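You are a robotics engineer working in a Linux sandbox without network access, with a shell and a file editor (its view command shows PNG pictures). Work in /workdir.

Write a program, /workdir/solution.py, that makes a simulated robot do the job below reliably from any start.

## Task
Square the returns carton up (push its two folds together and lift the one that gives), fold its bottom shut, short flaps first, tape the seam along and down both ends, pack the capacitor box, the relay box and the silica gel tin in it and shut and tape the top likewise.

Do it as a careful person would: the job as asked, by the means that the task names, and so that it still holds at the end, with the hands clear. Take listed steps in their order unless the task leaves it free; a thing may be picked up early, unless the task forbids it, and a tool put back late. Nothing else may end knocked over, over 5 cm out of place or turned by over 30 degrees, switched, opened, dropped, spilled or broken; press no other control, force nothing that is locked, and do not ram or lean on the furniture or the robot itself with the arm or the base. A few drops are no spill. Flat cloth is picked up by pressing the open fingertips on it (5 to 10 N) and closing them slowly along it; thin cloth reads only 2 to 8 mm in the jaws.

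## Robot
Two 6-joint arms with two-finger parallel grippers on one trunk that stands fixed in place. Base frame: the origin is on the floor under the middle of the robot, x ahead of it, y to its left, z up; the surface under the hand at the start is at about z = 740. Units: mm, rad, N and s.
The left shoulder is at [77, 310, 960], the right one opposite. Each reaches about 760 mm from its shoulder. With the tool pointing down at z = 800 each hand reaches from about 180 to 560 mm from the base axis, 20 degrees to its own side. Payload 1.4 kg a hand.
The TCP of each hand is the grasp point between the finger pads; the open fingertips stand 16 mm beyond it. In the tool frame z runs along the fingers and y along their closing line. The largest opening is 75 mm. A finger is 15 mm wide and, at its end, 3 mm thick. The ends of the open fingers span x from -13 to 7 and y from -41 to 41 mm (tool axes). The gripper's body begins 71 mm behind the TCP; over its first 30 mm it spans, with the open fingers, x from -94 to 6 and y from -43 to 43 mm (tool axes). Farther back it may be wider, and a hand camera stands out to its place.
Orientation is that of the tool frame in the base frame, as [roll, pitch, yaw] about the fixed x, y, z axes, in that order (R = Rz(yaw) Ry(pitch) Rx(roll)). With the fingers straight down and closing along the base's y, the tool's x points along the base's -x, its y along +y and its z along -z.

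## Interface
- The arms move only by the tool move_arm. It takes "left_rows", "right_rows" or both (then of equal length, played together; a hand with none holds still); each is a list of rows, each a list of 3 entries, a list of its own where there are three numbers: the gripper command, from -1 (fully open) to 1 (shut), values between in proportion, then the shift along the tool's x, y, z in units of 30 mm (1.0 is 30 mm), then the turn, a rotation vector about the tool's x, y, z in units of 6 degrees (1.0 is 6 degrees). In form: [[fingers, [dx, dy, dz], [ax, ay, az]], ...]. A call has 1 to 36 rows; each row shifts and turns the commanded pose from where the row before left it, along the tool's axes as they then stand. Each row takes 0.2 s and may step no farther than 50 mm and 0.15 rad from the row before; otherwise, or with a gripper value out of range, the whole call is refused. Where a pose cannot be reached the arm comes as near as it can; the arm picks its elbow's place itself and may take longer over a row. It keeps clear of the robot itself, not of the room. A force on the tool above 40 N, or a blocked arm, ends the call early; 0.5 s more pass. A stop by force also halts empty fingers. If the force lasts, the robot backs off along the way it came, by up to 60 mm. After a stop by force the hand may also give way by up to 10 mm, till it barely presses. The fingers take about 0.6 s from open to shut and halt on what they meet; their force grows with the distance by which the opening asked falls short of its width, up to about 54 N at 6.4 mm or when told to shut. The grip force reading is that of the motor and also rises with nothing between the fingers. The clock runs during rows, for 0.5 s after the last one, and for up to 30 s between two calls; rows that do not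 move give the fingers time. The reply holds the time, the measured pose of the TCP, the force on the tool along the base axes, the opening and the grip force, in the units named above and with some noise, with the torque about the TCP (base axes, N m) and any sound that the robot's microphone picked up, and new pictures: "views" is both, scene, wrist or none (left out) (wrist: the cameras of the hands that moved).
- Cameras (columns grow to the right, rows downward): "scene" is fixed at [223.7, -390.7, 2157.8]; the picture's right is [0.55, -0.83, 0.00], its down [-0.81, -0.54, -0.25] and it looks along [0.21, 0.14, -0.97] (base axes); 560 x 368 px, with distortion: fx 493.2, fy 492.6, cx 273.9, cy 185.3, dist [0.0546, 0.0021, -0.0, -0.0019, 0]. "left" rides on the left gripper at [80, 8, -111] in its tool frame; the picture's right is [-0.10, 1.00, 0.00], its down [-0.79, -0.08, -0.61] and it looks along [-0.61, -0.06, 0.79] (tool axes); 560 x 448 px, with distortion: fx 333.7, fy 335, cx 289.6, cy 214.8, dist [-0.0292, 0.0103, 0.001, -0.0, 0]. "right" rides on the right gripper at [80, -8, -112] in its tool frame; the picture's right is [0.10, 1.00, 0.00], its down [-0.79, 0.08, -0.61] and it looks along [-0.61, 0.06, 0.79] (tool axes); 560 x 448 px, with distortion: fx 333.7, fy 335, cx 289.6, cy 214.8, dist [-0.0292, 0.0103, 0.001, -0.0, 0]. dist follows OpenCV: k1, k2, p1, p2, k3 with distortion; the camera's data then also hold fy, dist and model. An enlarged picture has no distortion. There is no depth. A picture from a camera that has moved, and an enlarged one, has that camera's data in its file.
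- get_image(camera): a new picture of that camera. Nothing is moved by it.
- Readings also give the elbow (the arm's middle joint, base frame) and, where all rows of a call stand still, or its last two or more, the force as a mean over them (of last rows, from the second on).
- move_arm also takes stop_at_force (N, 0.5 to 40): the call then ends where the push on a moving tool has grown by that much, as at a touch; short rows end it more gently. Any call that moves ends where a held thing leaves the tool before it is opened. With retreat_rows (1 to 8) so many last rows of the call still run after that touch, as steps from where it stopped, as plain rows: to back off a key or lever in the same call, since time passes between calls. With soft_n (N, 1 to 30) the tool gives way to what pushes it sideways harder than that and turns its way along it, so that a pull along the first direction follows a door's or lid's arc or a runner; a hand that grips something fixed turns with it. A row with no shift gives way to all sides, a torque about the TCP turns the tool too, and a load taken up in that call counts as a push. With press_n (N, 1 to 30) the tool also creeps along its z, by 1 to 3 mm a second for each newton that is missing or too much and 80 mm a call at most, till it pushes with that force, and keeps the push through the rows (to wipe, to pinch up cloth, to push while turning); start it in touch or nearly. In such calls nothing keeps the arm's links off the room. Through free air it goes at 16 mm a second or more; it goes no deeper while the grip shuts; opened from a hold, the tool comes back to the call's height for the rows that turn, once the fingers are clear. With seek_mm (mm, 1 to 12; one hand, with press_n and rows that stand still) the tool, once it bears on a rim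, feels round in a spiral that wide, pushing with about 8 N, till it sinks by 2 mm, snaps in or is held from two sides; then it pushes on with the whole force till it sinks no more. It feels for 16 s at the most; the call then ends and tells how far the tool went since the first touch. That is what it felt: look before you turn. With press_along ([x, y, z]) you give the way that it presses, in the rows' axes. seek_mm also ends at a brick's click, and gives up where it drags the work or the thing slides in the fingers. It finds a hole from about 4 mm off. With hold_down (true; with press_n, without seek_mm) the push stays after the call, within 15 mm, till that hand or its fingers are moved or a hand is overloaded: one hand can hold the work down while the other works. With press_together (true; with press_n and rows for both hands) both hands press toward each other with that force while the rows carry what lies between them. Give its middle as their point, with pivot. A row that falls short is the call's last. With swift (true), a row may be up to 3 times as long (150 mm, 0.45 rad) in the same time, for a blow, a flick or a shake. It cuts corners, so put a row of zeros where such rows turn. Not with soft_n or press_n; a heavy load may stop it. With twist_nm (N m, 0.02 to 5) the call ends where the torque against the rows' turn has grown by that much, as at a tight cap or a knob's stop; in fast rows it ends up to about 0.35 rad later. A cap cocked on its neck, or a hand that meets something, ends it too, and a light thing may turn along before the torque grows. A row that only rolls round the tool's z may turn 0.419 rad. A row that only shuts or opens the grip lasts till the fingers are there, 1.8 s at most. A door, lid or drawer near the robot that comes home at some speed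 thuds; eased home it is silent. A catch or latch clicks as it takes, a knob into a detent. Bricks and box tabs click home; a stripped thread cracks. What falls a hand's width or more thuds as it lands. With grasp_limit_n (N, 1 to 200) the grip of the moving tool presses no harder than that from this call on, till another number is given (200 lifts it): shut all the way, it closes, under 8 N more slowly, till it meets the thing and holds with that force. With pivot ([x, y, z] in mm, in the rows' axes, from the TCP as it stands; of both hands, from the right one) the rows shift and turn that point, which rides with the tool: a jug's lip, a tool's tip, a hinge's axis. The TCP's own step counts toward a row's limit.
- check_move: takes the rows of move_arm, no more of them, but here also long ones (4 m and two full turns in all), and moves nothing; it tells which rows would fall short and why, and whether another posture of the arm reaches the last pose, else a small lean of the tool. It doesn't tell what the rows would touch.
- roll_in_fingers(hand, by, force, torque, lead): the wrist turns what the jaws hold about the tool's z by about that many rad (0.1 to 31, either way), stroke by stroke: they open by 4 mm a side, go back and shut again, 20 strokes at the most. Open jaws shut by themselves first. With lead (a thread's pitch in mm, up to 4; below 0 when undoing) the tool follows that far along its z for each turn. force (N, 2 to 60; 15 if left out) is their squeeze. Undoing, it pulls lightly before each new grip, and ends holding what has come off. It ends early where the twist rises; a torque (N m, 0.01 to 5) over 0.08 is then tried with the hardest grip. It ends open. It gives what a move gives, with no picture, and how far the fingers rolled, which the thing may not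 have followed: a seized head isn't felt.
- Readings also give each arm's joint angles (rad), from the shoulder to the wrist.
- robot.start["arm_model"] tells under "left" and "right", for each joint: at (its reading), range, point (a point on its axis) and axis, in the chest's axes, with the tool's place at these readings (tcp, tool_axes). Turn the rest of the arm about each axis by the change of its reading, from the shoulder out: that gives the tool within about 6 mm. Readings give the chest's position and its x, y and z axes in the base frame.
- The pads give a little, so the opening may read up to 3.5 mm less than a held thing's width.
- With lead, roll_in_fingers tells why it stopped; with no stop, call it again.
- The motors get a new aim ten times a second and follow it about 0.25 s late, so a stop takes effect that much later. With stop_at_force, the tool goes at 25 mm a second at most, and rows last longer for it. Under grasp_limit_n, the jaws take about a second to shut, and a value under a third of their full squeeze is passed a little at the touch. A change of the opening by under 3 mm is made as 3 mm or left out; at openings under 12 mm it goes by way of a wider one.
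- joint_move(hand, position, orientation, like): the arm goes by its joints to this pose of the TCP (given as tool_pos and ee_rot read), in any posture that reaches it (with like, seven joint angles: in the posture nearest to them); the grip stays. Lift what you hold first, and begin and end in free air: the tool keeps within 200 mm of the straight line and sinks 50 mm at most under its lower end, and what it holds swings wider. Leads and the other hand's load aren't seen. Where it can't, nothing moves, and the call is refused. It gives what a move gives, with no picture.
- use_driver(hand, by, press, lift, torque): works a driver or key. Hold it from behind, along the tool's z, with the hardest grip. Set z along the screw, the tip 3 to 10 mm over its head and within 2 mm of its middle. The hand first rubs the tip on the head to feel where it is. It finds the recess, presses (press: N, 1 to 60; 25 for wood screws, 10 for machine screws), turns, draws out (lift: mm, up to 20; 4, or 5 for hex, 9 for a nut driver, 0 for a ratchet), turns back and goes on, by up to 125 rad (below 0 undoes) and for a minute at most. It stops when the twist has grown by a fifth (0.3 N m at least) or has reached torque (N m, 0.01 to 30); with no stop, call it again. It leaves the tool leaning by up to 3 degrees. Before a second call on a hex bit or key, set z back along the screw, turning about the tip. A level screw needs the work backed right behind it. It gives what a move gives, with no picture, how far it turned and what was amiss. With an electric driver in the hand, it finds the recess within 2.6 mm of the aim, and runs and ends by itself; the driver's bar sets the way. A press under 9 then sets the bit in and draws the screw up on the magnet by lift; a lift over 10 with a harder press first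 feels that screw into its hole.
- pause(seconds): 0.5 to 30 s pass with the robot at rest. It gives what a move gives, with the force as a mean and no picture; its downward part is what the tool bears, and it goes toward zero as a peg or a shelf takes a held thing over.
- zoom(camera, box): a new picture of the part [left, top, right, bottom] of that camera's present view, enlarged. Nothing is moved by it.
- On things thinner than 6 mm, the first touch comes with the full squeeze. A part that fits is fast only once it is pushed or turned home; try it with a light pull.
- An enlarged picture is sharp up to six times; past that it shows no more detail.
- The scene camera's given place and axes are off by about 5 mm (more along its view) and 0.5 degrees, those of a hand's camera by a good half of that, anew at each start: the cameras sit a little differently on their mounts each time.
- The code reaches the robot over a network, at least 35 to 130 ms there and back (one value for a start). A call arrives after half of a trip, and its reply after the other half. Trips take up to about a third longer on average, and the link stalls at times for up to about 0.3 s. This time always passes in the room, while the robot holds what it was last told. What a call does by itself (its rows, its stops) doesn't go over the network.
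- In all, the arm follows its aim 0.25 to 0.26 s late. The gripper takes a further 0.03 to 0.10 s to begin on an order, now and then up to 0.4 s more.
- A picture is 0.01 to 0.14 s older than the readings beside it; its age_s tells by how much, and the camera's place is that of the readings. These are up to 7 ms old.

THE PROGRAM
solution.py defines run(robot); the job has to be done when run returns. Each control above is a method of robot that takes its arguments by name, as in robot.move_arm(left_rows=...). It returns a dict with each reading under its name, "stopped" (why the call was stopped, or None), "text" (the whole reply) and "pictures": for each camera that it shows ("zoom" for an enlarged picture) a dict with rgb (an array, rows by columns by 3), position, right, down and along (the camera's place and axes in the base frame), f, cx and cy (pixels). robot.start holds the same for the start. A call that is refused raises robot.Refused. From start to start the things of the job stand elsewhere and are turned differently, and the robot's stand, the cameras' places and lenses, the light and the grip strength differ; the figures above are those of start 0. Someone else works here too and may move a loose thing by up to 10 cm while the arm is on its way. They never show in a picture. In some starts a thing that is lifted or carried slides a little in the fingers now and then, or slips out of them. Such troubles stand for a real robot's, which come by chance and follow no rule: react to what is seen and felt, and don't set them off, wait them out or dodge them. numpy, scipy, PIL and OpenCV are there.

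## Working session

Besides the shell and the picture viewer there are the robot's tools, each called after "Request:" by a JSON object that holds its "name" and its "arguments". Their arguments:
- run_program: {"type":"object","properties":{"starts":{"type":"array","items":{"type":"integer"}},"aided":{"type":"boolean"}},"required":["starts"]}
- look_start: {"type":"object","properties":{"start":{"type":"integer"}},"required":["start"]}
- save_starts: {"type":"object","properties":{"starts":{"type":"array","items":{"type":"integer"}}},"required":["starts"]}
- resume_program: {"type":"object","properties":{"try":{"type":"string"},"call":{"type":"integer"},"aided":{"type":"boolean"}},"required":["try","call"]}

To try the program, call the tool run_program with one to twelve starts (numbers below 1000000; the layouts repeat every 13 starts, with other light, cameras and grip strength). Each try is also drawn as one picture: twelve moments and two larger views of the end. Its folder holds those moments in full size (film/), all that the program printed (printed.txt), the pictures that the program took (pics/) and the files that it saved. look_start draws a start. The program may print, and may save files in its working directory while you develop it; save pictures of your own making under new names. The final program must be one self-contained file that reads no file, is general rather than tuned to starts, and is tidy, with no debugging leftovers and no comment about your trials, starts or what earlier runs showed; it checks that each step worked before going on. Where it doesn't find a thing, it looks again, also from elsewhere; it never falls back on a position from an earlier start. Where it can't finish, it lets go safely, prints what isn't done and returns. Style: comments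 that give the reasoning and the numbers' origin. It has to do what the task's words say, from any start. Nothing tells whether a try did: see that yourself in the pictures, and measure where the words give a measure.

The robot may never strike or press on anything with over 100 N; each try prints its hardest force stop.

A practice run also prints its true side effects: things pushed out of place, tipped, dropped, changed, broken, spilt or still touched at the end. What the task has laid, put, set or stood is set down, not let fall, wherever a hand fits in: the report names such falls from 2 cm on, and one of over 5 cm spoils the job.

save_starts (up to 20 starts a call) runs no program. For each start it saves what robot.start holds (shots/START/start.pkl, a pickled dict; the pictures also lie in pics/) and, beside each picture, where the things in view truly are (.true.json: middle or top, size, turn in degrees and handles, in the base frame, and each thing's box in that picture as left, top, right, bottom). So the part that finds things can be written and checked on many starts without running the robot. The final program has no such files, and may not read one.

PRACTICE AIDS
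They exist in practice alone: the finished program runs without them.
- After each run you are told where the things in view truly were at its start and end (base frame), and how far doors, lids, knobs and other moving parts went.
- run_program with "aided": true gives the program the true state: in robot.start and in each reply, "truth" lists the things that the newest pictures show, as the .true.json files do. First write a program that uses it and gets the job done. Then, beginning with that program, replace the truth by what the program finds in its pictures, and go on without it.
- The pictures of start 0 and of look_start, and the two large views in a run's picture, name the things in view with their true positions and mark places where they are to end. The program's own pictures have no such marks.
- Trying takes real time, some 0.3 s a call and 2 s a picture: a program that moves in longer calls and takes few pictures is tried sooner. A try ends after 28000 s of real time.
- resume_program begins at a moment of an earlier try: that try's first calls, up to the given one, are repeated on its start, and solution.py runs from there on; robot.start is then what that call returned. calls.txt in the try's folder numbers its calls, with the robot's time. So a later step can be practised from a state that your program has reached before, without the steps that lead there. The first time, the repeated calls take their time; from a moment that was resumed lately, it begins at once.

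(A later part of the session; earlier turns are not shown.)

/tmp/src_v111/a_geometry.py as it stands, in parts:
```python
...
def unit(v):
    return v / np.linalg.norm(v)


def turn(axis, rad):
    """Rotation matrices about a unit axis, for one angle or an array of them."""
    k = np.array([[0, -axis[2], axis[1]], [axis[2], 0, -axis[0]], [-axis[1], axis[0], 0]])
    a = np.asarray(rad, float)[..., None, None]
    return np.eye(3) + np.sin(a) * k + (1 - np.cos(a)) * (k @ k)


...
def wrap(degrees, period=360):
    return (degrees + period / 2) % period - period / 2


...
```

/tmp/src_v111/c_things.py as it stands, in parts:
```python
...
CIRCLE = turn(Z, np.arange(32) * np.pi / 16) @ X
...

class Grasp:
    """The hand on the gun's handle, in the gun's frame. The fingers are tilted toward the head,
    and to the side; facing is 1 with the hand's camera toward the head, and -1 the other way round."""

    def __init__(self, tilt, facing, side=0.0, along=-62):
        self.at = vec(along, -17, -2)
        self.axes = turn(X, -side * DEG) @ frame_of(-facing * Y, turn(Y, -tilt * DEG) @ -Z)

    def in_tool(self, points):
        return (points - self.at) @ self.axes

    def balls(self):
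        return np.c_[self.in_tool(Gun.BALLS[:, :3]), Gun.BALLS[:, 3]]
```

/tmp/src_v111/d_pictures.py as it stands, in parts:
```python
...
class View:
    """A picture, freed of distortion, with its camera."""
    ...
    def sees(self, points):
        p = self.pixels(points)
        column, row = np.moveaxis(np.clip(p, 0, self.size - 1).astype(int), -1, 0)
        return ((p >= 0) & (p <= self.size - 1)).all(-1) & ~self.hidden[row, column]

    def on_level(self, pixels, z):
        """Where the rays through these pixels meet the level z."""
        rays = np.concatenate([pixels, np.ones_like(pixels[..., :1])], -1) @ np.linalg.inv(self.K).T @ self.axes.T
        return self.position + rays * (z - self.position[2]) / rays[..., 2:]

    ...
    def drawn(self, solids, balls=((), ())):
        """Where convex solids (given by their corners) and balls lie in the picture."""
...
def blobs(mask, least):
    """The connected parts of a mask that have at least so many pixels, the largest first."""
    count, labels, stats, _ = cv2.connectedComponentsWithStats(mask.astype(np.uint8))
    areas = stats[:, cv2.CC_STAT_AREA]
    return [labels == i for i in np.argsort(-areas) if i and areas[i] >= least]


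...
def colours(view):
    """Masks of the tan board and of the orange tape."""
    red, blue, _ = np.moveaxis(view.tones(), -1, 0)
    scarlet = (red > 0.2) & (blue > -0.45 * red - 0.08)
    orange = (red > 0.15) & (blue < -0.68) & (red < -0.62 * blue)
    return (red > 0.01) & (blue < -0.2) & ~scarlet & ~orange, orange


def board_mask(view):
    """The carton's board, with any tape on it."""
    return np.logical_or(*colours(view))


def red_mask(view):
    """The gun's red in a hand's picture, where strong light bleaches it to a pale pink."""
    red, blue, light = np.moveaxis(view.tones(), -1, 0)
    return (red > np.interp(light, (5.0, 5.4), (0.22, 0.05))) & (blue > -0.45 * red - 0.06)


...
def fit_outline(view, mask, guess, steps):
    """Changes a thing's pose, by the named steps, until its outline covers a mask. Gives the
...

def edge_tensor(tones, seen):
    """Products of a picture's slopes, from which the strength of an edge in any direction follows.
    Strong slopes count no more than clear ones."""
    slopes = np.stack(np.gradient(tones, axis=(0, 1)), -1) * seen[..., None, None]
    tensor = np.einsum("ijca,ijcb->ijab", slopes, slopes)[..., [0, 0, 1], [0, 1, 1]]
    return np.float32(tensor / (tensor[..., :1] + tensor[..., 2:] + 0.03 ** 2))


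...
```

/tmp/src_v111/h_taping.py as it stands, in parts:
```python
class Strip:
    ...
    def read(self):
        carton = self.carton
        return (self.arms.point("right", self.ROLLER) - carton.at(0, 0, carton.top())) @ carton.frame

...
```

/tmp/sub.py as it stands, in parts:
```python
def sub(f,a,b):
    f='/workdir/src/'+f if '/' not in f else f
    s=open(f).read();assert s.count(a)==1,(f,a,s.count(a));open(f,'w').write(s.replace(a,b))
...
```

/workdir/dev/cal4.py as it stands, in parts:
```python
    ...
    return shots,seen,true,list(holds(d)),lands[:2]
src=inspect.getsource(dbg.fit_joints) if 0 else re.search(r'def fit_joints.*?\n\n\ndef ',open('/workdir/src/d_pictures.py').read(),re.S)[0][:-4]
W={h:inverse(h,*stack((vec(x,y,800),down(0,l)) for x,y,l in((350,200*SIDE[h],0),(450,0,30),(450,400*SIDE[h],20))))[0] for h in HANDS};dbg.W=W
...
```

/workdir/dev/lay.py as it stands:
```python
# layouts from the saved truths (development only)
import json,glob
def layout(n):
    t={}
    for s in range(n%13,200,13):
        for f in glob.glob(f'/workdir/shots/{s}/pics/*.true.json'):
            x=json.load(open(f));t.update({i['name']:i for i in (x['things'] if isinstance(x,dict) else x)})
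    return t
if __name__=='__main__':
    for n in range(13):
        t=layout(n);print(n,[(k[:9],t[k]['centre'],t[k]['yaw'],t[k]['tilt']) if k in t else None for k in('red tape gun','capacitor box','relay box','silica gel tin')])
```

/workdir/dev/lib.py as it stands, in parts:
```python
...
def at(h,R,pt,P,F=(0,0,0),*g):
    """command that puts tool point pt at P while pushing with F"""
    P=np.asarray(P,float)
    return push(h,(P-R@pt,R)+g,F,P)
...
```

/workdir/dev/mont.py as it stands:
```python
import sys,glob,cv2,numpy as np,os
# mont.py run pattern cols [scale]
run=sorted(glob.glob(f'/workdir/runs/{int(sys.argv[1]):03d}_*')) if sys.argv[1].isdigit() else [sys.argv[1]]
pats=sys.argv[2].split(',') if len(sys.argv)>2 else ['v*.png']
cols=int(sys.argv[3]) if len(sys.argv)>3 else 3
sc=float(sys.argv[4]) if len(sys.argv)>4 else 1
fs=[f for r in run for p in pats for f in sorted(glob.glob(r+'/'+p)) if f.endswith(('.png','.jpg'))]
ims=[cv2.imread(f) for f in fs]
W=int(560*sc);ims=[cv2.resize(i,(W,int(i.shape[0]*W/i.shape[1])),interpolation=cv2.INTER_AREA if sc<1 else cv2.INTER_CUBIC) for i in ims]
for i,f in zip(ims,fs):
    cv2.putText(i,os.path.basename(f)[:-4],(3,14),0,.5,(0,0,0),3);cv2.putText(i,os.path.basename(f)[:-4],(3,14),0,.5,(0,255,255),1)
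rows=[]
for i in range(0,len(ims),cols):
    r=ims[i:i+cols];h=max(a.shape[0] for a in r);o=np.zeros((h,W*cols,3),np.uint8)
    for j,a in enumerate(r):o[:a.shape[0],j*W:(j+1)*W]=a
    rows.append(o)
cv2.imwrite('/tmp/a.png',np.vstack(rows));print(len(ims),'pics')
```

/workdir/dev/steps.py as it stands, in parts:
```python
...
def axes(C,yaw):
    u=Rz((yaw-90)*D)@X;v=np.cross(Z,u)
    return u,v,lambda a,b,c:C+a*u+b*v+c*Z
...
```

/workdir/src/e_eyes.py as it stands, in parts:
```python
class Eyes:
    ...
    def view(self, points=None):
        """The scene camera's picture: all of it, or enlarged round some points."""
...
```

```bash
cd /workdir; python3 dev/mont.py runs/112_start159 'pics/365_right.png,pics/367_right.png,pics/370_right.png,pics/376_right.png' 2; cp /tmp/a.png /tmp/a1.png; python3 dev/mont.py runs/108_start131 'pics/627_right.png,pics/629_right.png,pics/632_right.png,pics/634_right.png' 2; ls runs/108_start131/pics | grep png | sed -n '/^6[23][0-9]_/p' | tr '\n' ' '; cat dev/har.py
```

```text
4 pics
2 pics
624_zoom.png 627_right.png 629_right.png 631_right.png 633_right.png 635_right.png 637_right.png 638_scene.png # development harness for the real program: logging, pictures, truth comparison, checkpoints
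from dbg import *
import dbg,time,traceback
from lay import layout
class Counter:
    def __init__(s,robot,n=0):s.robot,s.n,s.start=robot,n,robot.start;s.Refused=getattr(robot,'Refused',RuntimeError)
    def __getattr__(s,k):
        f=getattr(s.robot,k)
        def g(**a):s.n+=1;return f(**a)
        return g
WATCH=set();J=[None];NP=[0];VERB=[1]
def pic(view,name,things=(),marks=()):
    im=view.rgb[:,:,::-1].copy()
    if view.hidden.any():
        m=view.hidden.astype(np.uint8);im[cv2.dilate(m,np.ones((3,3)))>m]=(255,255,0)
    for th in things:
        m=view.drawn(th.outline() if hasattr(th,'outline') else [th.top+th.rim()[0]]);im[cv2.dilate(m,np.ones((3,3)))>m]=(255,0,0)
    for p in marks:cv2.circle(im,np.int32(view.pixels(p)).tolist(),3,(0,0,255),-1)
    NP[0]+=1;f=f'v{NP[0]:03d}_{name}';cv2.imwrite(f+'.jpg',im);pickle.dump(view,open(f+'.pkl','wb'));return f
def desc(c):
    if isinstance(c,Carton):return f'C({c.x:.0f},{c.y:.0f},y{c.yaw:.0f},p{c.pitch:.0f},s{c.skew:.0f})'
    if isinstance(c,Gun):return f'G({c.x:.0f},{c.y:.0f},y{c.yaw:.0f})'
    if isinstance(c,Good):return f'{c.name[:3]}({np.round(c.top).astype(int)},y{c.yaw:.0f})'
    return str(c)
def tstate(tag=''):
    a=J[0].arms
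    if MOCK:return
    t=truth(a);o=[]
    for n,x in sorted(t.items()):
        if 'now' in x:
            if abs(x['now'])>=4 and n!='back wall' and not(n=='right wall' and 'left wall' in t):o.append(''.join(w[0] for w in n.replace('back','k').split()).upper()+f"={x['now']:.0f}")
        elif n=='carton':
            o.append(f"{np.array(x['centre']).astype(int)} y{x['yaw']+90:.0f} t{x['tilt']}")
            th=t['left wall']['now'] if 'left wall' in t else t['right wall']['now'] if 'right wall' in t else 180-t['back wall']['now'] if 'back wall' in t else 90
            u=turn(Z,x['yaw']*DEG)@X;v=np.cross(Z,u);c=vec(*x['centre'])
            if x['tilt']<20:o.append(f"mid={np.round(c+85*np.cos(th*DEG)*u)[:2]}")
            else:
                e=85*np.cos(th*DEG)*u+87*np.sin(th*DEG)*v;e2=85*np.cos(th*DEG)*u-87*np.sin(th*DEG)*v;m=J[0].carton.middle
                o.append(f"mid={np.round(min(c+e,c+e2,key=lambda p:np.linalg.norm((p-m)[:2])))[:2]}")
        elif n in Good.SIZES and (J[0].carton.under==SHUT or tag=='end'):o.append(f"{n[:3]}{np.array(x['centre']).astype(int)}y{x['yaw']:.0f}t{x['tilt']}")
        elif 'tape' in n and 'gun' not in n:o.append(str(x))
        elif 'gun' in n and isinstance(J[0].held.get('right',[0])[0],Gun):o.append(f"gun{np.round((vec(*x['centre'])-J[0].carton.at(0,0,J[0].carton.top()))@J[0].carton.frame)} y{x['yaw']:.0f} t{x['tilt']}")
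    if t:print('   T',tag,*o)
    return t
_fit=fit_outline;LAST=[None]
def fit2(view,mask,guess,steps):
    r=_fit(view,mask,guess,steps)
    if LAST[0] is not view:print('   fit',pic(view,'fit',[r[0]]),desc(r[0]),f'{r[1]:.3f}')
    LAST[0]=view;return r
dbg.fit_outline=fit2
_rim=match_rim
def rim2(view,guess,reach,*a,**k):
    r=_rim(view,guess,reach,*a,**k)
    if reach<200:print('   rim',pic(view,'rim',[r[0]]),desc(r[0]),f'{r[1]:.2f}')
    return r
dbg.match_rim=rim2
_sol=match_solid
def sol2(view,guess,*a):
    if MOCK:return guess,1.
    r=_sol(view,guess,*a);print('   solid',pic(view,'solid',[r[0]]),desc(guess),desc(r[0]),f'{r[1]:.2f}');return r
dbg.match_solid=sol2
def traced(cls,name,after=None):
    f=getattr(cls,name)
    def g(s,*a,**k):
        r=f(s,*a,**k)
        if after:after(s,r,a)
        return r
    setattr(cls,name,g)
if MOCK:
    Eyes.carton=lambda s,g,o,**k:(g[0].but(skew=float(os.environ.get('SK',70))) if g[0].skew==70 else g[0],0.,None);dbg.flap_angle=lambda v,c,s:c.flaps[s];dbg.pitch_of=lambda v,c:c.pitch;dbg.seam_taped=lambda *a:True;dbg.tape_along=lambda *a:[1];_r2=rim2;dbg.match_rim=lambda v,g,reach,*a:(g,1.) if reach==14 else _r2(v,g,reach,*a);traced(Bench,'survey',lambda s,r,a:setattr(Table,'update',lambda *a:None));Bench.still_there=lambda s:True;Eyes.off_seam=lambda s,c,r:(c,0);Job.mind_gun=lambda s:0;Job.mind_flaps=lambda *s:0;Bench.find_gun=lambda s:setattr(s,'gun',s.gun or Gun(496,-468,-12));_f2=fit2;dbg.fit_outline=lambda v,m,g,st:(g,0.) if isinstance(g,Gun) else _f2(v,m,g,st)
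traced(Bench,'look',lambda s,r,a:(print(f'  look t={s.arms.reading["clock"]:.0f}',desc(s.carton)),tstate()))
traced(Bench,'plan_shove',lambda s,r,a:print('  shove',desc(a[0]),'->',desc(r[1][-1]),[(g[0].round(),g[2][:,2].round(1)) for g in r[0].values()]))
dbg.DEBUG=lambda v,*m:pic(v,'tip',marks=m)
dbg.PINCH=PINCH=[30]
def SNAP(j,cam='scene',things=(),marks=(),r=260):
    if MOCK:return
    v=j.eyes.around(j.carton.at(0,0,180),r) if cam=='scene' else j.eyes.from_hand(cam)
    v.hidden[:]=False;print('   snap',pic(v,cam,things,marks));return v
dbg.SNAP=SNAP
def _mv(s,r,a):
    if sys._getframe(2).f_code.co_name=="go":return
    if VERB[0]:one(s,f'  {sys._getframe(2).f_code.co_name}:{sys._getframe(2).f_lineno}'+('' if r in(True,None) else ' STOP'),list(a[0]) if isinstance(a[0],dict) else HANDS)
    if VERB[0]>1 or sys._getframe(2).f_code.co_name in WATCH:tstate()
traced(Arms,'land',lambda s,r,a:print('   land',a[0],round(r)))
for n in('move','fingers'):traced(Arms,n,_mv)
import gt,re;Gun.side=1
def _go(s,r,a):
    o='';A=s.arms
    if not MOCK and 'go' in WATCH:
        t=truth(A);g=[x for n,x in t.items() if 'gun' in n]
        if g and 'carton' in t:o=gt.line(g[0],t['carton'],{n:x['now'] for n,x in t.items() if 'now' in x},*A.pose('right'),s.carton.middle,s.carton.yaw,TAPING.axes,TAPING.at)
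    I=lambda v:str(np.round(v).astype(int).tolist()).replace(' ','')
    print('     @',I(a[-1][:3]),'sh',I(r),'F',I(A.force('right')@s.carton.frame+4.5*Z),'t',I(s.trim),'e',I(s.error),'rip',A.sounds.count('rip'),re.sub(r'\[ +','[',re.sub(' +',' ',o)))
traced(Strip,'go',_go)
def find_ck(st):
    best=None
    for f in glob.glob('/workdir/runs/*/ck_*.idx'):
        v=np.loadtxt(f);d=abs(v[0]-st['clock'])*.3+np.abs(v[1:]-np.r_[st['left_tool_pos'],st['right_tool_pos']]).max()
        if best is None or d<best[0]:best=d,f
    print('ck',best);return best[1][:-3]+'pkl'
def go(robot,verb=1,first=None,last=None,extra=()):
    """runs the job's steps with checkpoints; resumes at the checkpoint named in dev/resume.txt"""
    quiet();VERB[0]=verb;r=Counter(robot);k0=0
    if robot.start['clock']>1 or MOCK and os.environ.get('CK'):
        f=os.environ.get('CK') or find_ck(robot.start)
        job,r.n,k0,NP[0]=pickle.load(open(f,'rb'));JOINT_ERRORS.update(job.__dict__.get('JE',{}));job.arms.robot=r;print('resumed',f,robot.start['clock'],job.arms.reading['clock'])
        for k,v in dict(held={},trial=0,gun_home=None,missed=0*Z).items():job.__dict__.setdefault(k,v)
        job.arms.__dict__.setdefault('unsure',set());job.table.__dict__.setdefault('near',MAP[job.table.edge,0,0])
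        if MOCK:robot.r=dict(job.arms.reading);Table.update=lambda *a:None
    else:job=Job(r)
    J[0]=job;t0=time.time()
    for i,(name,f) in enumerate(job.steps()):
        if i<(k0 if first is None else first):continue
        if i:
            job.JE=dict(JOINT_ERRORS);job.arms.robot=None;rd=job.arms.reading;job.arms.reading={k:v for k,v in rd.items() if k not in('pictures','truth')}
            pickle.dump((job,r.n,i,NP[0]),open(f'ck_{i}.pkl','wb'));job.arms.robot=r
            np.savetxt(f'ck_{i}.idx',np.r_[rd['clock'],rd['left_tool_pos'],rd['right_tool_pos']])
        if last is not None and i>last:break
        print(f'== {i} {name} call={r.n} t={job.arms.reading["clock"]:.0f} real={time.time()-t0:.0f} cpu={time.process_time():.0f}')
        try:ok=job.attempt(name,f)
        except Exception as e:
            print('FAILED',name,repr(e));traceback.print_exc(file=sys.stdout,limit=-3);ok=False
        if not ok:print('GAVE UP',name);tstate();job.attempt('stand back',job.stand_back);break
    else:job.stand_back();print('DONE')
    print('END t=%.0f'%job.arms.reading['clock']);tstate('end')

# ---- logs that used to be prints in the program
def _wrapf(name,after):
    f=getattr(dbg,name)
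    def g(*a,**k):
        r=f(*a,**k);after(r,a);return r
    setattr(dbg,name,g)
if MOCK:
    dbg.fit_joints=lambda shots,flat:(dict(left=vec(1,1,-1,-5,3,3)*DEG,right=vec(-1,0,1,4,-3,3)*DEG),flat,0)
    _exp=Bench.expect
    def _mexp(c,t):
        if not any(w in t for w in('finger came','lost its way','go flat','not stick','not in the hand','came down on','met a flap','not cover')):_exp(c,t)
    Bench.expect=staticmethod(_mexp);Bench.both_bear=lambda *a:True
    def _mpress(s,normal,newtons,station,pull=1.2):
        s.go((*station,-newtons*normal+pull*np.cross(normal,Y)));s.arms.sounds.append('rip');return station[0]>-140 or normal[2]==0
    Strip.press=_mpress
_wrapf('fit_joints',lambda r,a:print('      joints',r[0]['left']/DEG,r[0]['right']/DEG,r[1].middle-a[1].middle,r[2]))
_wrapf('flap_angle',lambda r,a:print('      folded',a[2],r))
_wrapf('seam_taped',lambda r,a:print('      taped seam',r))
_wrapf('tape_along',lambda r,a:MOCK or pic(a[0],'tip'))
traced(Eyes,'tail',lambda s,r,a:print('      taped tail',a[0],r))
traced(Eyes,'off_seam',lambda s,r,a:print('      band',r[1],round((a[1]-r[0].middle)@r[0].v)))
traced(Bench,'find_gun',lambda s,r,a:print('      gun',desc(s.gun),s.gun.side))
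_mg=match_gun
def _mg2(view):
    r=_mg(view);print('      match_gun',desc(r[0]),r[0].side,round(r[1],2));return r
dbg.match_gun=_mg2
for _n in('take_good','take_flaps'):
    def _pre(f):
        def g(s,*a):print('   grip',f.__name__,*a);return f(s,*a)
        return g
    setattr(Job,_n,_pre(getattr(Job,_n)))
```

View /tmp/a1.png

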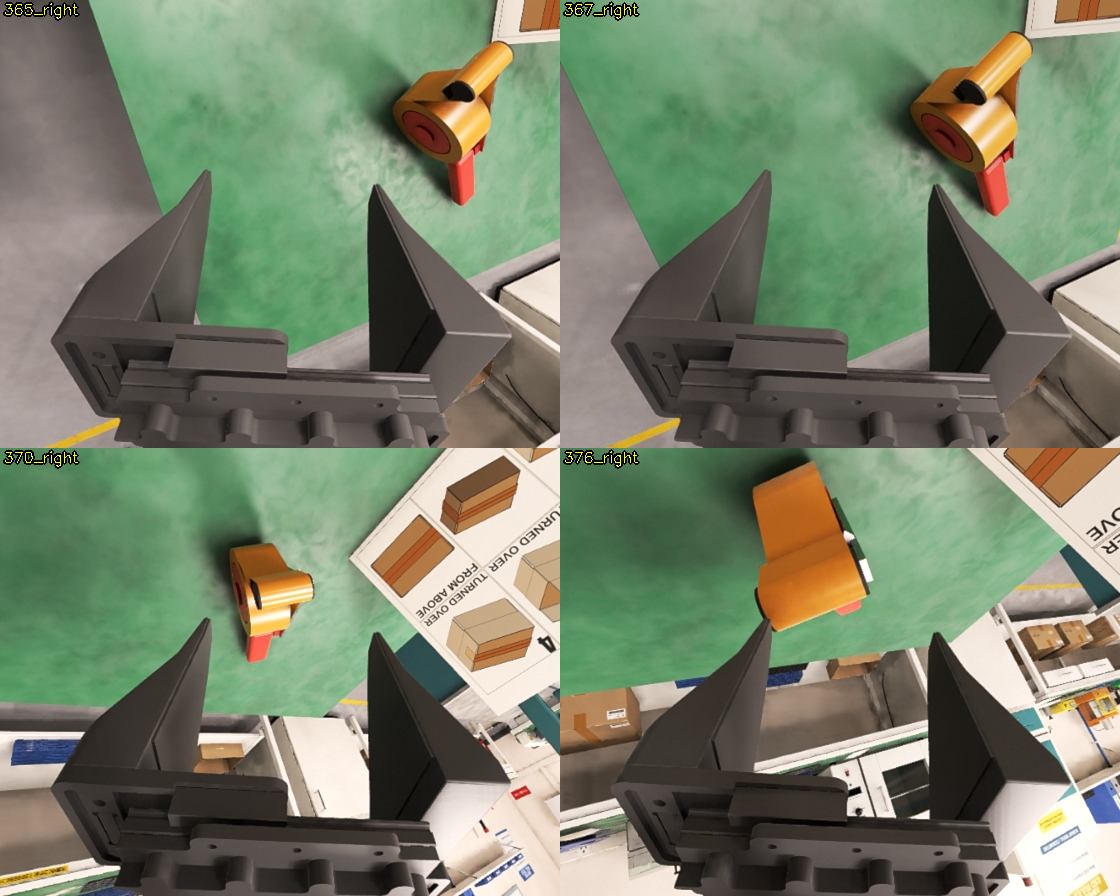

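```bash
cd /workdir; python3 dev/mont.py runs/108_start131 'pics/627_right.png,pics/629_right.png,pics/633_right.png,pics/635_right.png' 2; tail -5 runs/108_start131/out.txt | cut -c1-200; ls runs/108_start131 | grep -v "^v[0-9]" | tr '\n' ' '; grep -i "gun" runs/108_start131/printed.txt | head -5 | cut -c1-300
```

```text
4 pics
      match_gun G(574,-945,y74) 1 1.0
   fit v112_fit G(954,-657,y-2) 0.476
      match_gun G(954,-657,y-2) 1 0.48
Trying to drop: a pose is out of the right arm's reach.
GAVE UP
calls.txt film film.png log.pkl out.txt pics printed.txt solution.py 
```

View /tmp/a.png

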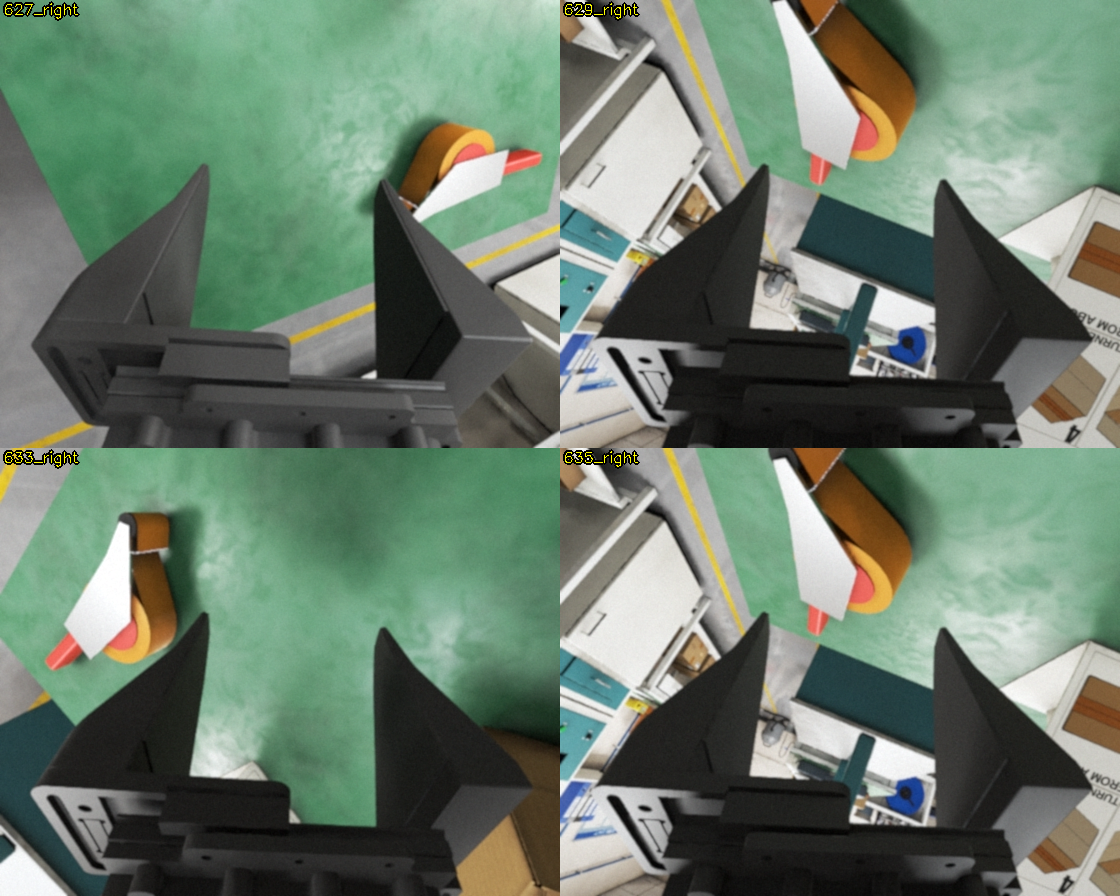

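```bash
cd /workdir; cat > /tmp/tri.py <<'E'
import sys,json; sys.path.insert(0,'/workdir/dev')
from dbg import *
def load(f):
    j=json.load(open(f+'.json')); j['rgb']=cv2.imread(f+'.png')[:,:,::-1]; return View(j)
def tri(vs,ps):
    A=np.zeros((3,3));b=np.zeros(3)
    for v,p in zip(vs,ps):
        r=unit(v.axes@np.linalg.inv(v.K)@vec(*p,1));M=np.eye(3)-np.outer(r,r);A+=M;b+=M@v.position
    return np.linalg.solve(A,b)
if __name__=='__main__':
    d='/workdir/runs/108_start131/pics/'
    vs=[load(d+n) for n in('627_right','629_right','633_right')]
    print('handle tip',tri(vs,[(540,157),(258,182),(50,217)]))
    print('plate corner',tri(vs,[(506,151),(299,115),(131,173)]),tri(vs,[(500,183),(285,168),(92,210)]))
    d='/workdir/runs/112_start159/pics/'
    vs=[load(d+n) for n in('365_right','367_right','370_right')]
    print('handle tip',tri(vs,[(461,201),(436,212),(257,211)]))
    print('roller',tri(vs,[(484,65),(438,62),(285,138)]))
E
python3 /tmp/tri.py
```

```text
handle tip [ 912.9 -650.8  735.2]
plate corner [ 640.1 -584.   840.9] [ 681.5 -596.3  846.9]
handle tip [ 856.4 -812.5  699.4]
roller [ 621.7 -511.9  879.5]
```

```bash
cd /workdir; grep -n "match_gun\|fit v" runs/108_start131/out.txt | tail -24 | cut -c1-100 | paste - - ; echo; grep -n "match_gun\|fit v" runs/112_start159/out.txt | head -60 | tail -36| cut -c1-100 | paste - -; python3 - <<'E'
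import sys,glob,pickle; sys.path.insert(0,'/workdir/dev')
from dbg import *
import __main__
for d,n in(('108_start131',8),('112_start159',0)):
    fs=sorted(glob.glob(f'runs/{d}/v*_fit.pkl'))
    for f in (fs[-n:] if n else fs[28:42]):
        v=pickle.load(open(f,'rb'));print(f,v.position,v.axes[:,2],v.size)
E
```

```text
384:      match_gun G(735,-650,y-181) -1 0.72	385:   fit v101_fit G(544,-858,y-40) 1.000
386:      match_gun G(544,-858,y-40) 1 1.08	387:   fit v102_fit G(435,-159,y-67) 172.000
388:      match_gun G(428,-57,y60) -1 1.0	389:   fit v103_fit G(399,93,y-110) 18.000
390:      match_gun G(419,45,y-64) -1 1.0	391:   fit v104_fit G(459,-51,y163) 1.000
392:      match_gun G(459,-51,y163) 1 1.0	398:   fit v105_fit C(417,-146,y40,p90,s90) 0.030
401:   fit v106_fit G(985,-713,y-22) 1.251	402:      match_gun G(737,-661,y-181) -1 0.63
403:   fit v107_fit G(692,-297,y-20) 1.000	404:      match_gun G(736,-665,y-183) -1 0.71
405:   fit v108_fit G(740,-261,y-20) 1.000	406:      match_gun G(733,-663,y-184) -1 0.72
407:   fit v109_fit G(741,-904,y174) 1.000	408:      match_gun G(732,-658,y-183) -1 0.61
409:   fit v110_fit G(692,-289,y-20) 1.000	410:      match_gun G(739,-667,y-183) -1 0.71
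411:   fit v111_fit G(574,-945,y74) 1.000	412:      match_gun G(574,-945,y74) 1 1.0
413:   fit v112_fit G(954,-657,y-2) 0.476	414:      match_gun G(954,-657,y-2) 1 0.48

185:   fit v027_fit C(434,-184,y42,p90,s87) 0.122	186:   fit v028_fit G(422,-545,y49) 0.032
193:   fit v029_fit C(437,-188,y42,p90,s87) 0.070	263:   fit v030_fit C(456,-165,y50,p90,s87) 0.022
266:   fit v031_fit G(660,-643,y-66) 1.520	267:      match_gun G(660,-643,y-66) 1 1.8
268:   fit v032_fit G(662,-641,y-61) 1.605	269:      match_gun G(662,-641,y-61) 1 1.89
270:   fit v033_fit G(757,-770,y-70) 1.230	271:      match_gun G(743,-767,y-56) -1 1.24
272:   fit v034_fit G(1034,-927,y101) 1.862	273:      match_gun G(932,-583,y-85) -1 2.22
274:   fit v035_fit G(945,-536,y-201) 0.955	275:      match_gun G(945,-536,y-201) 1 1.32
276:   fit v036_fit G(647,-577,y107) 0.090	277:      match_gun G(647,-577,y107) 1 0.09
278:   fit v037_fit G(954,-531,y143) 0.766	279:      match_gun G(981,-424,y100) -1 0.59
280:   fit v038_fit G(943,-531,y141) 2.098	281:      match_gun G(943,-531,y141) 1 2.46
282:   fit v039_fit G(876,-923,y-187) 0.956	283:      match_gun G(876,-923,y-187) 1 1.43
284:   fit v040_fit G(805,-384,y-153) 1.000	285:      match_gun G(805,-384,y-153) 1 1.0
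286:   fit v041_fit G(962,-531,y113) 2.040	287:      match_gun G(1010,-606,y-76) -1 1.44
288:   fit v042_fit G(782,-475,y-101) 2.295	289:      match_gun G(787,-380,y94) -1 2.25
295:   fit v043_fit C(457,-165,y50,p90,s87) 0.024	298:   fit v044_fit G(661,-643,y-67) 1.526
299:      match_gun G(661,-643,y-67) 1 1.85	300:   fit v045_fit G(662,-641,y-61) 1.600
301:      match_gun G(613,-629,y152) -1 1.86	302:   fit v046_fit G(762,-768,y-67) 1.149
303:      match_gun G(743,-768,y-56) -1 1.25	304:   fit v047_fit G(1002,-933,y144) 1.830
runs/108_start131/v105_fit.pkl [ 279.4 -410.3 1702. ] [ 0.2  0.3 -0.9] [560. 369.]
runs/108_start131/v106_fit.pkl [ 317.7 -442.3 1138.9] [ 0.3 -0.5 -0.8] [560. 448.]
runs/108_start131/v107_fit.pkl [ 425.5 -587.4  995. ] [ 0.9 -0.1 -0.4] [560. 448.]
runs/108_start131/v108_fit.pkl [ 424.2 -591.2  994.9] [ 0.9 -0.1 -0.4] [560. 448.]
runs/108_start131/v109_fit.pkl [ 374.8 -512.  1108.8] [ 0.5  0.1 -0.9] [560. 448.]
runs/108_start131/v110_fit.pkl [ 419.2 -586.7  995.7] [ 0.9 -0.1 -0.4] [560. 448.]
runs/108_start131/v111_fit.pkl [ 385.7 -581.8  915.3] [ 1.  -0.2 -0.1] [560. 448.]
runs/108_start131/v112_fit.pkl [ 279.4 -410.3 1702. ] [ 0.2  0.3 -0.9] [560. 368.]
runs/112_start159/v032_fit.pkl [ 378.7 -469.8 1103.6] [ 0.3 -0.5 -0.8] [560. 448.]
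runs/112_start159/v033_fit.pkl [ 316.5   92.2 1864.7] [ 0.1 -0.3 -1. ] [560. 368.]
runs/112_start159/v034_fit.pkl [ 406.1 -375.5 1111.4] [ 0.6 -0.6 -0.5] [560. 448.]
runs/112_start159/v035_fit.pkl [ 498.8 -248.4 1028.6] [ 0.6 -0.6 -0.6] [560. 448.]
runs/112_start159/v036_fit.pkl [ 412.  -492.6 1074.8] [-0.  -0.7 -0.7] [560. 448.]
runs/112_start159/v037_fit.pkl [ 524.  -378.8  987.7] [ 0.4 -0.8 -0.3] [560. 448.]
runs/112_start159/v038_fit.pkl [ 464.1 -320.1 1054.1] [ 0.8 -0.5 -0.3] [560. 448.]
runs/112_start159/v039_fit.pkl [ 249.2 -431.5 1103.1] [ 0.3 -0.5 -0.8] [560. 448.]
runs/112_start159/v040_fit.pkl [ 487.6 -398.6 1027.6] [ 0.6 -0.7 -0.3] [560. 448.]
runs/112_start159/v041_fit.pkl [ 503.5 -248.3  989.8] [ 0.9 -0.3 -0.3] [560. 448.]
runs/112_start159/v042_fit.pkl [ 509.1 -147.3 1104.3] [ 0.4 -0.4 -0.8] [560. 448.]
runs/112_start159/v043_fit.pkl [ 316.5   92.2 1864.7] [ 0.1 -0.3 -1. ] [560. 369.]
runs/112_start159/v044_fit.pkl [ 300.9 -457.4 1129.2] [ 0.3 -0.5 -0.8] [560. 448.]
runs/112_start159/v045_fit.pkl [ 378.8 -471.4 1104.3] [ 0.3 -0.5 -0.8] [560. 448.]
```

```bash
cd /workdir; cat > /tmp/edge.py <<'E'
import sys,glob,pickle,time; sys.path.insert(0,'/workdir/dev')
from dbg import *
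class GunOnEdge(Gun):
    def __init__(self, x, y, yaw, tilt):
        super().__init__(x, y, yaw)
        self.tilt, self.axes = tilt, self.axes @ turn(Y, -tilt * DEG) @ turn(X, -np.sign(tilt) * 90 * DEG)
        self.centre[2] += TABLE_Z - np.vstack(self.outline())[:, 2].min()

    def moved(self, x, y, yaw, tilt=0):
        return GunOnEdge(self.x + x, self.y + y, self.yaw + yaw, self.tilt+tilt)

    def outline(self):
        roll, roller = (self.at(np.vstack([vec(*axis[:2], z) + radius * CIRCLE for z in (-23, 25)])) for axis, radius in ((self.HUB, 54), (self.ROLLER, 12)))
        return [np.vstack([roll, roller]), super().outline()[1]]

def match_on_edge(view):
    red, fits = red_mask(view) & ~view.hidden, [(None, 9)]
    for blob in blobs(red | board_mask(view) & ~view.hidden, 1200):
        if 0.04 < red[blob].mean() < 0.6:
            x, y, _ = view.on_level(np.argwhere(blob).mean(0)[::-1], TABLE_Z + 60)
            fits += [fit_outline(view, blob, GunOnEdge(x, y, yaw, tilt), dict(x=10, y=10, yaw=15)) for yaw in range(0, 360, 90) for tilt in (21, -7)]
    return min(fits, key=lambda fit: fit[1])
def show(v,g):
    im=v.rgb[:,:,::-1].copy()
    if g:
        m=v.drawn(g.outline());im[cv2.dilate(m,np.ones((3,3)))>m]=(255,0,0)
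    return im
if __name__=='__main__':
    ims=[]
    for n in (31,32,33,34,35,36,37,38,39,40,41,42):
        v=pickle.load(open(f'runs/112_start159/v{n:03d}_fit.pkl','rb'));t=time.time()
        g,m=match_on_edge(v);print(n,g and (round(g.x),round(g.y),round(wrap(g.yaw)),g.tilt,g.at(Gun.HUB*vec(1,1,0))),round(m,2),round(time.time()-t,1))
        ims.append(cv2.resize(show(v,g)[:368],(420,276)))
    cv2.imwrite('/tmp/a.png',np.vstack([np.hstack(ims[i:i+3]) for i in range(0,12,3)]))
E
OMP_NUM_THREADS=1 python3 /tmp/edge.py
```

```text
31 (640, -605, 123, 21, array([ 621.6, -575.4,  794. ])) 0.16 5.3
32 (641, -604, 123, 21, array([ 622.3, -574.8,  794. ])) 0.2 2.7
33 None 9 0.0
34 (647, -604, 122, 21, array([ 628.6, -574.7,  794. ])) 0.17 5.4
35 (847, -448, 163, 21, array([ 814., -438.,  794.])) 0.37 8.5
36 (864, -1057, -146, -7, array([  835.4, -1076.5,   824.4])) 0.43 2.7
37 (805, -458, 171, -7, array([ 771.5, -452.5,  824.4])) 0.14 6.5
38 (818, -242, -166, 21, array([ 784.7, -250.6,  794. ])) 0.2 15.9
39 (641, -603, 123, 21, array([ 622.4, -574.3,  794. ])) 0.12 2.7
40 (648, -609, 123, 21, array([ 628.7, -579.5,  794. ])) 0.09 3.2
41 (889, -461, 165, 21, array([ 855.2, -451.8,  794. ])) 0.79 10.8
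42 (1008, -324, 26, -7, array([1038.9, -308.9,  824.4])) 0.53 2.7
```

View /tmp/a.png

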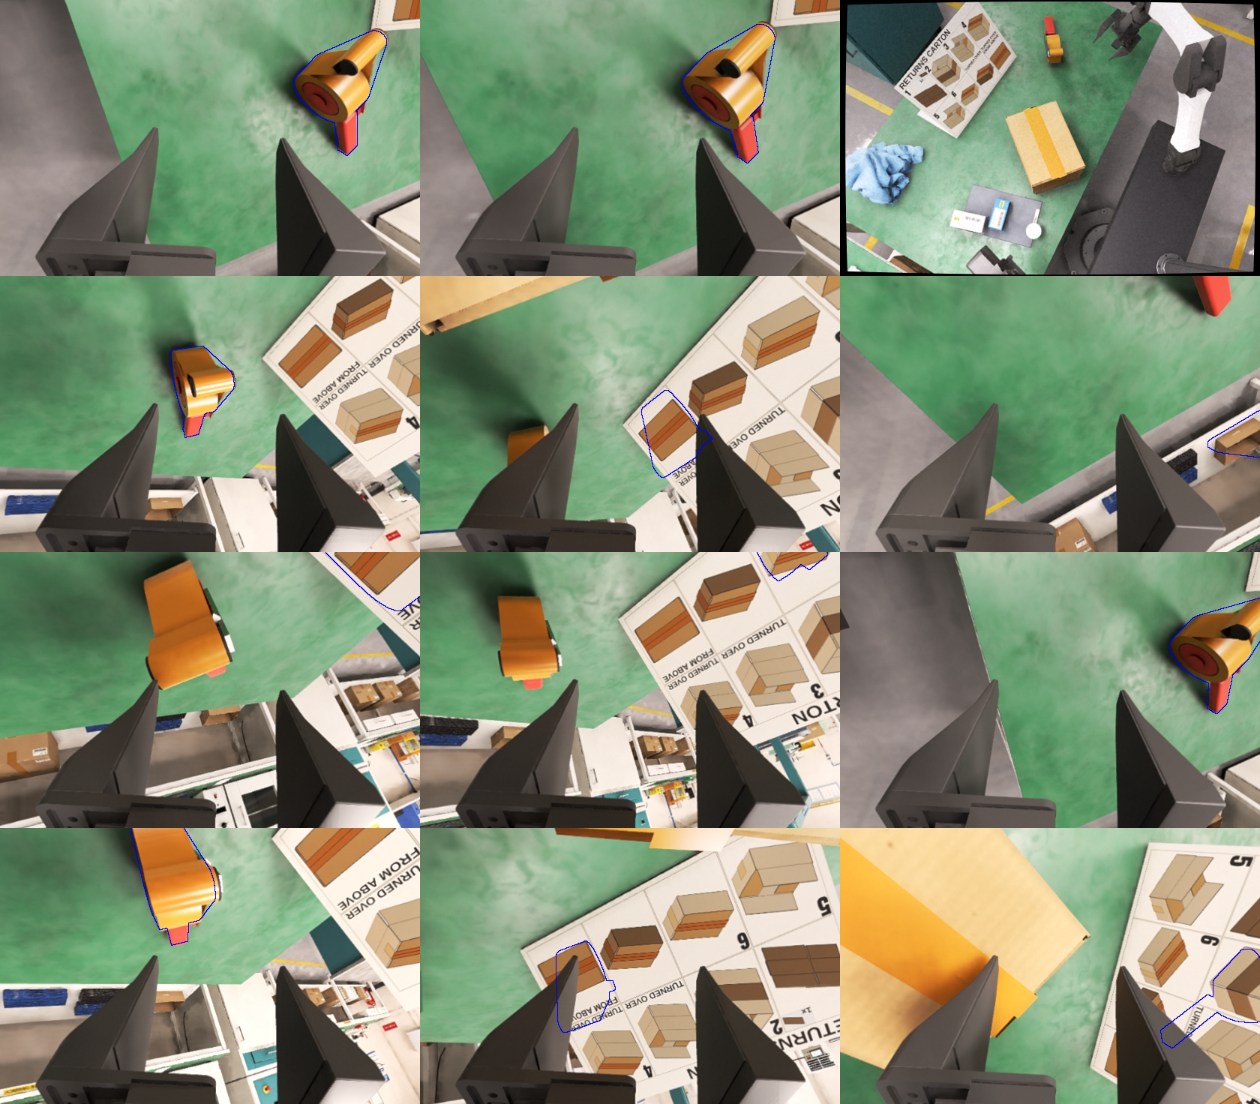

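```bash
cd /workdir; python3 - <<'E'
import sys; sys.path.insert(0,'dev')
from sub import *
sub('c_things.py','''class Grasp:
''','''class GunOnEdge(Gun):
    """After a fall, the gun may stand on the end of its handle and on its roll or its roller.
    By its sizes, its head is then tilted up by 21 degrees or down by 7."""

    def __init__(self, x, y, yaw, tilt):
        super().__init__(x, y, yaw)
        self.tilt, self.axes = tilt, self.axes @ turn(Y, -tilt * DEG) @ turn(X, -np.sign(tilt) * 90 * DEG)
        self.centre[2] += TABLE_Z - np.vstack(self.outline())[:, 2].min()

    def moved(self, x, y, yaw):
        return GunOnEdge(self.x + x, self.y + y, self.yaw + yaw, self.tilt)

    def outline(self):
        """The tape, from its roll to the roller, and the handle."""
        tape = [vec(x, y, z) + radius * CIRCLE for (x, y, _), radius in ((self.HUB, 54), (self.ROLLER, 12)) for z in (-24, 24)]
        return [self.at(np.vstack(tape)), super().outline()[1]]


class Grasp:
''')
sub('d_pictures.py','''def edge_tensor(tones, seen):
''','''def match_gun_on_edge(view):
    """Like match_gun, by the outline of all that is red or yellow. Half of the handle has to show red."""
    red, orange, fits = red_mask(view), colours(view)[1], [(None, 9)]
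    for blob in blobs((red | board_mask(view)) & ~view.hidden, 1500):
        if red[blob].mean() > 0.04 and orange[blob].mean() > 0.25:
            x, y, _ = view.on_level(np.argwhere(blob).mean(0)[::-1], TABLE_Z + 60)
            for yaw, tilt in itertools.product(range(0, 360, 90), (21, -7)):
                gun, misfit = fit_outline(view, blob, GunOnEdge(x, y, yaw, tilt), dict(x=10, y=10, yaw=15))
                handle = view.drawn(gun.outline()[1:]) > view.drawn(gun.outline()[:1])
                fits.append((gun, misfit + max(0.5 - (red & handle).sum() / (handle.sum() + 1), 0)))
    return min(fits, key=lambda fit: fit[1])


def edge_tensor(tones, seen):
''')
E
cat > /tmp/edge2.py <<'E'
import sys,glob,pickle,time,re; sys.path.insert(0,'/workdir/dev')
from dbg import *
from multiprocessing import Pool
def one(a):
    f,lying=a
    v=pickle.load(open(f,'rb'))
    if v.size[1]!=448:return None
    t=time.time();g,m=match_gun_on_edge(v)
    return f[5:-8],lying,g and (round(g.x),round(g.y),round(wrap(g.yaw)),g.tilt,[round(v.sees(p).mean(),1) for p in g.outline()]),round(m,2),round(time.time()-t,1)
if __name__=='__main__':
    J=[]
    for d in sorted(glob.glob('runs/10[1-9]_*')+glob.glob('runs/11[02]_*')):
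        try:L=open(d+'/out.txt').read().split('\n')
        except:continue
        k=0
        for a,b in zip(L,L[1:]):
            if 'match_gun' in b and 'fit v' in a:
                m=float(b.split()[-1])
                if m>0.3 and k<12:J.append((d+'/'+a.split()[1]+'.pkl',b.split('match_gun')[1]));k+=1
    print(len(J))
    R=[r for r in Pool(12).map(one,J) if r]
    print(len(R),'with candidates',sum(r[2] is not None for r in R))
    for r in sorted(R,key=lambda r:r[3]):
        if r[3]<0.6:print(*r)
E
nproc; OMP_NUM_THREADS=1 python3 /tmp/edge2.py
```

```text
2
37
35 with candidates 9
108_start131/v030  G(813,-487,y-46) 1 0.91 (770, -463, 151, 21, [np.float64(0.3), np.float64(0.9)]) 0.05 14.1
108_start131/v038  G(811,-487,y-45) 1 0.88 (771, -465, 151, 21, [np.float64(0.3), np.float64(0.6)]) 0.05 14.0
112_start159/v040  G(805,-384,y-153) 1 1.0 (647, -609, 123, 21, [np.float64(1.0), np.float64(1.0)]) 0.09 14.3
112_start159/v039  G(876,-923,y-187) 1 1.43 (641, -604, 124, 21, [np.float64(0.8), np.float64(1.0)]) 0.12 13.2
112_start159/v031  G(660,-643,y-66) 1 1.8 (640, -605, 123, 21, [np.float64(1.0), np.float64(1.0)]) 0.16 12.3
112_start159/v034  G(932,-583,y-85) -1 2.22 (647, -605, 123, 21, [np.float64(1.0), np.float64(1.0)]) 0.17 13.1
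112_start159/v032  G(662,-641,y-61) 1 1.89 (641, -604, 123, 21, [np.float64(1.0), np.float64(1.0)]) 0.2 13.7
112_start159/v044  G(661,-643,y-67) 1 1.85 (640, -603, 123, 21, [np.float64(1.0), np.float64(1.0)]) 0.2 13.9
```

```bash
cd /workdir; cat > /tmp/sh.py <<'E'
import sys,glob,pickle,time; sys.path.insert(0,'/workdir/dev')
from dbg import *
ims=[]
for f in sys.argv[1:]:
    v=pickle.load(open(f'runs/{f}_fit.pkl','rb'));g,m=match_gun_on_edge(v);im=v.rgb[:,:,::-1].copy()
    if g:m_=v.drawn(g.outline());im[cv2.dilate(m_,np.ones((3,3)))>m_]=(255,0,0)
    ims.append(cv2.resize(im[:368],(420,276)))
cv2.imwrite('/tmp/a.png',np.hstack(ims))
E
OMP_NUM_THREADS=1 python3 /tmp/sh.py 108_start131/v030 108_start131/v038 108_start131/v031; grep -n "match_gun\|Trying\|drop\| gun " runs/108_start131/out.txt | head -40 | cut -c1-120
```

```text
27:== drop 0.55
36:Trying to drop: an arm was stopped on its way.
48:      match_gun G(457,-532,y50) 1 0.06
49:      gun G(457,-532,y50) 1
64:      match_gun G(433,-534,y51) 1 0.04
65:      gun G(433,-534,y51) 1
67:== drop 0.75
77:Trying to drop: an arm was stopped on its way.
86:      match_gun G(619,-880,y-50) 1 0.08
88:      match_gun G(476,-700,y125) -1 0.84
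90:      match_gun G(465,-692,y127) -1 0.15
91:      gun G(465,-692,y127) -1
99:      match_gun G(456,-568,y124) -1 0.18
101:      match_gun G(451,-560,y123) -1 0.14
102:      gun G(451,-560,y123) -1
141:      match_gun G(442,-536,y51) 1 0.06
142:      gun G(442,-536,y51) 1
145:      match_gun G(441,-535,y51) 1 0.05
146:      gun G(441,-535,y51) 1
148:== drop 0.9
158:Trying to drop: an arm was stopped on its way.
167:      match_gun G(700,-494,y120) 1 0.16
169:      match_gun G(705,-499,y120) 1 0.16
170:      gun G(705,-499,y120) 1
178:      match_gun G(582,-516,y127) 1 0.14
179:      gun G(582,-516,y127) 1
195:      match_gun G(442,-533,y55) 1 0.07
196:      gun G(442,-533,y55) 1
198:== drop 1
208:Trying to drop: an arm was stopped on its way.
217:      match_gun G(813,-487,y-46) 1 0.91
219:      match_gun G(744,-210,y24) -1 1.0
221:      match_gun G(408,-374,y40) 1 1.0
223:      match_gun G(465,-894,y140) 1 1.0
225:      match_gun G(240,-922,y30) 1 1.0
227:      match_gun G(420,-834,y-30) -1 1.01
229:      match_gun G(922,-576,y-40) -1 0.91
230:Trying to drop: a pose is out of the right arm's reach.
239:      match_gun G(811,-487,y-45) 1 0.88
241:      match_gun G(800,-86,y-160) 1 1.0
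```

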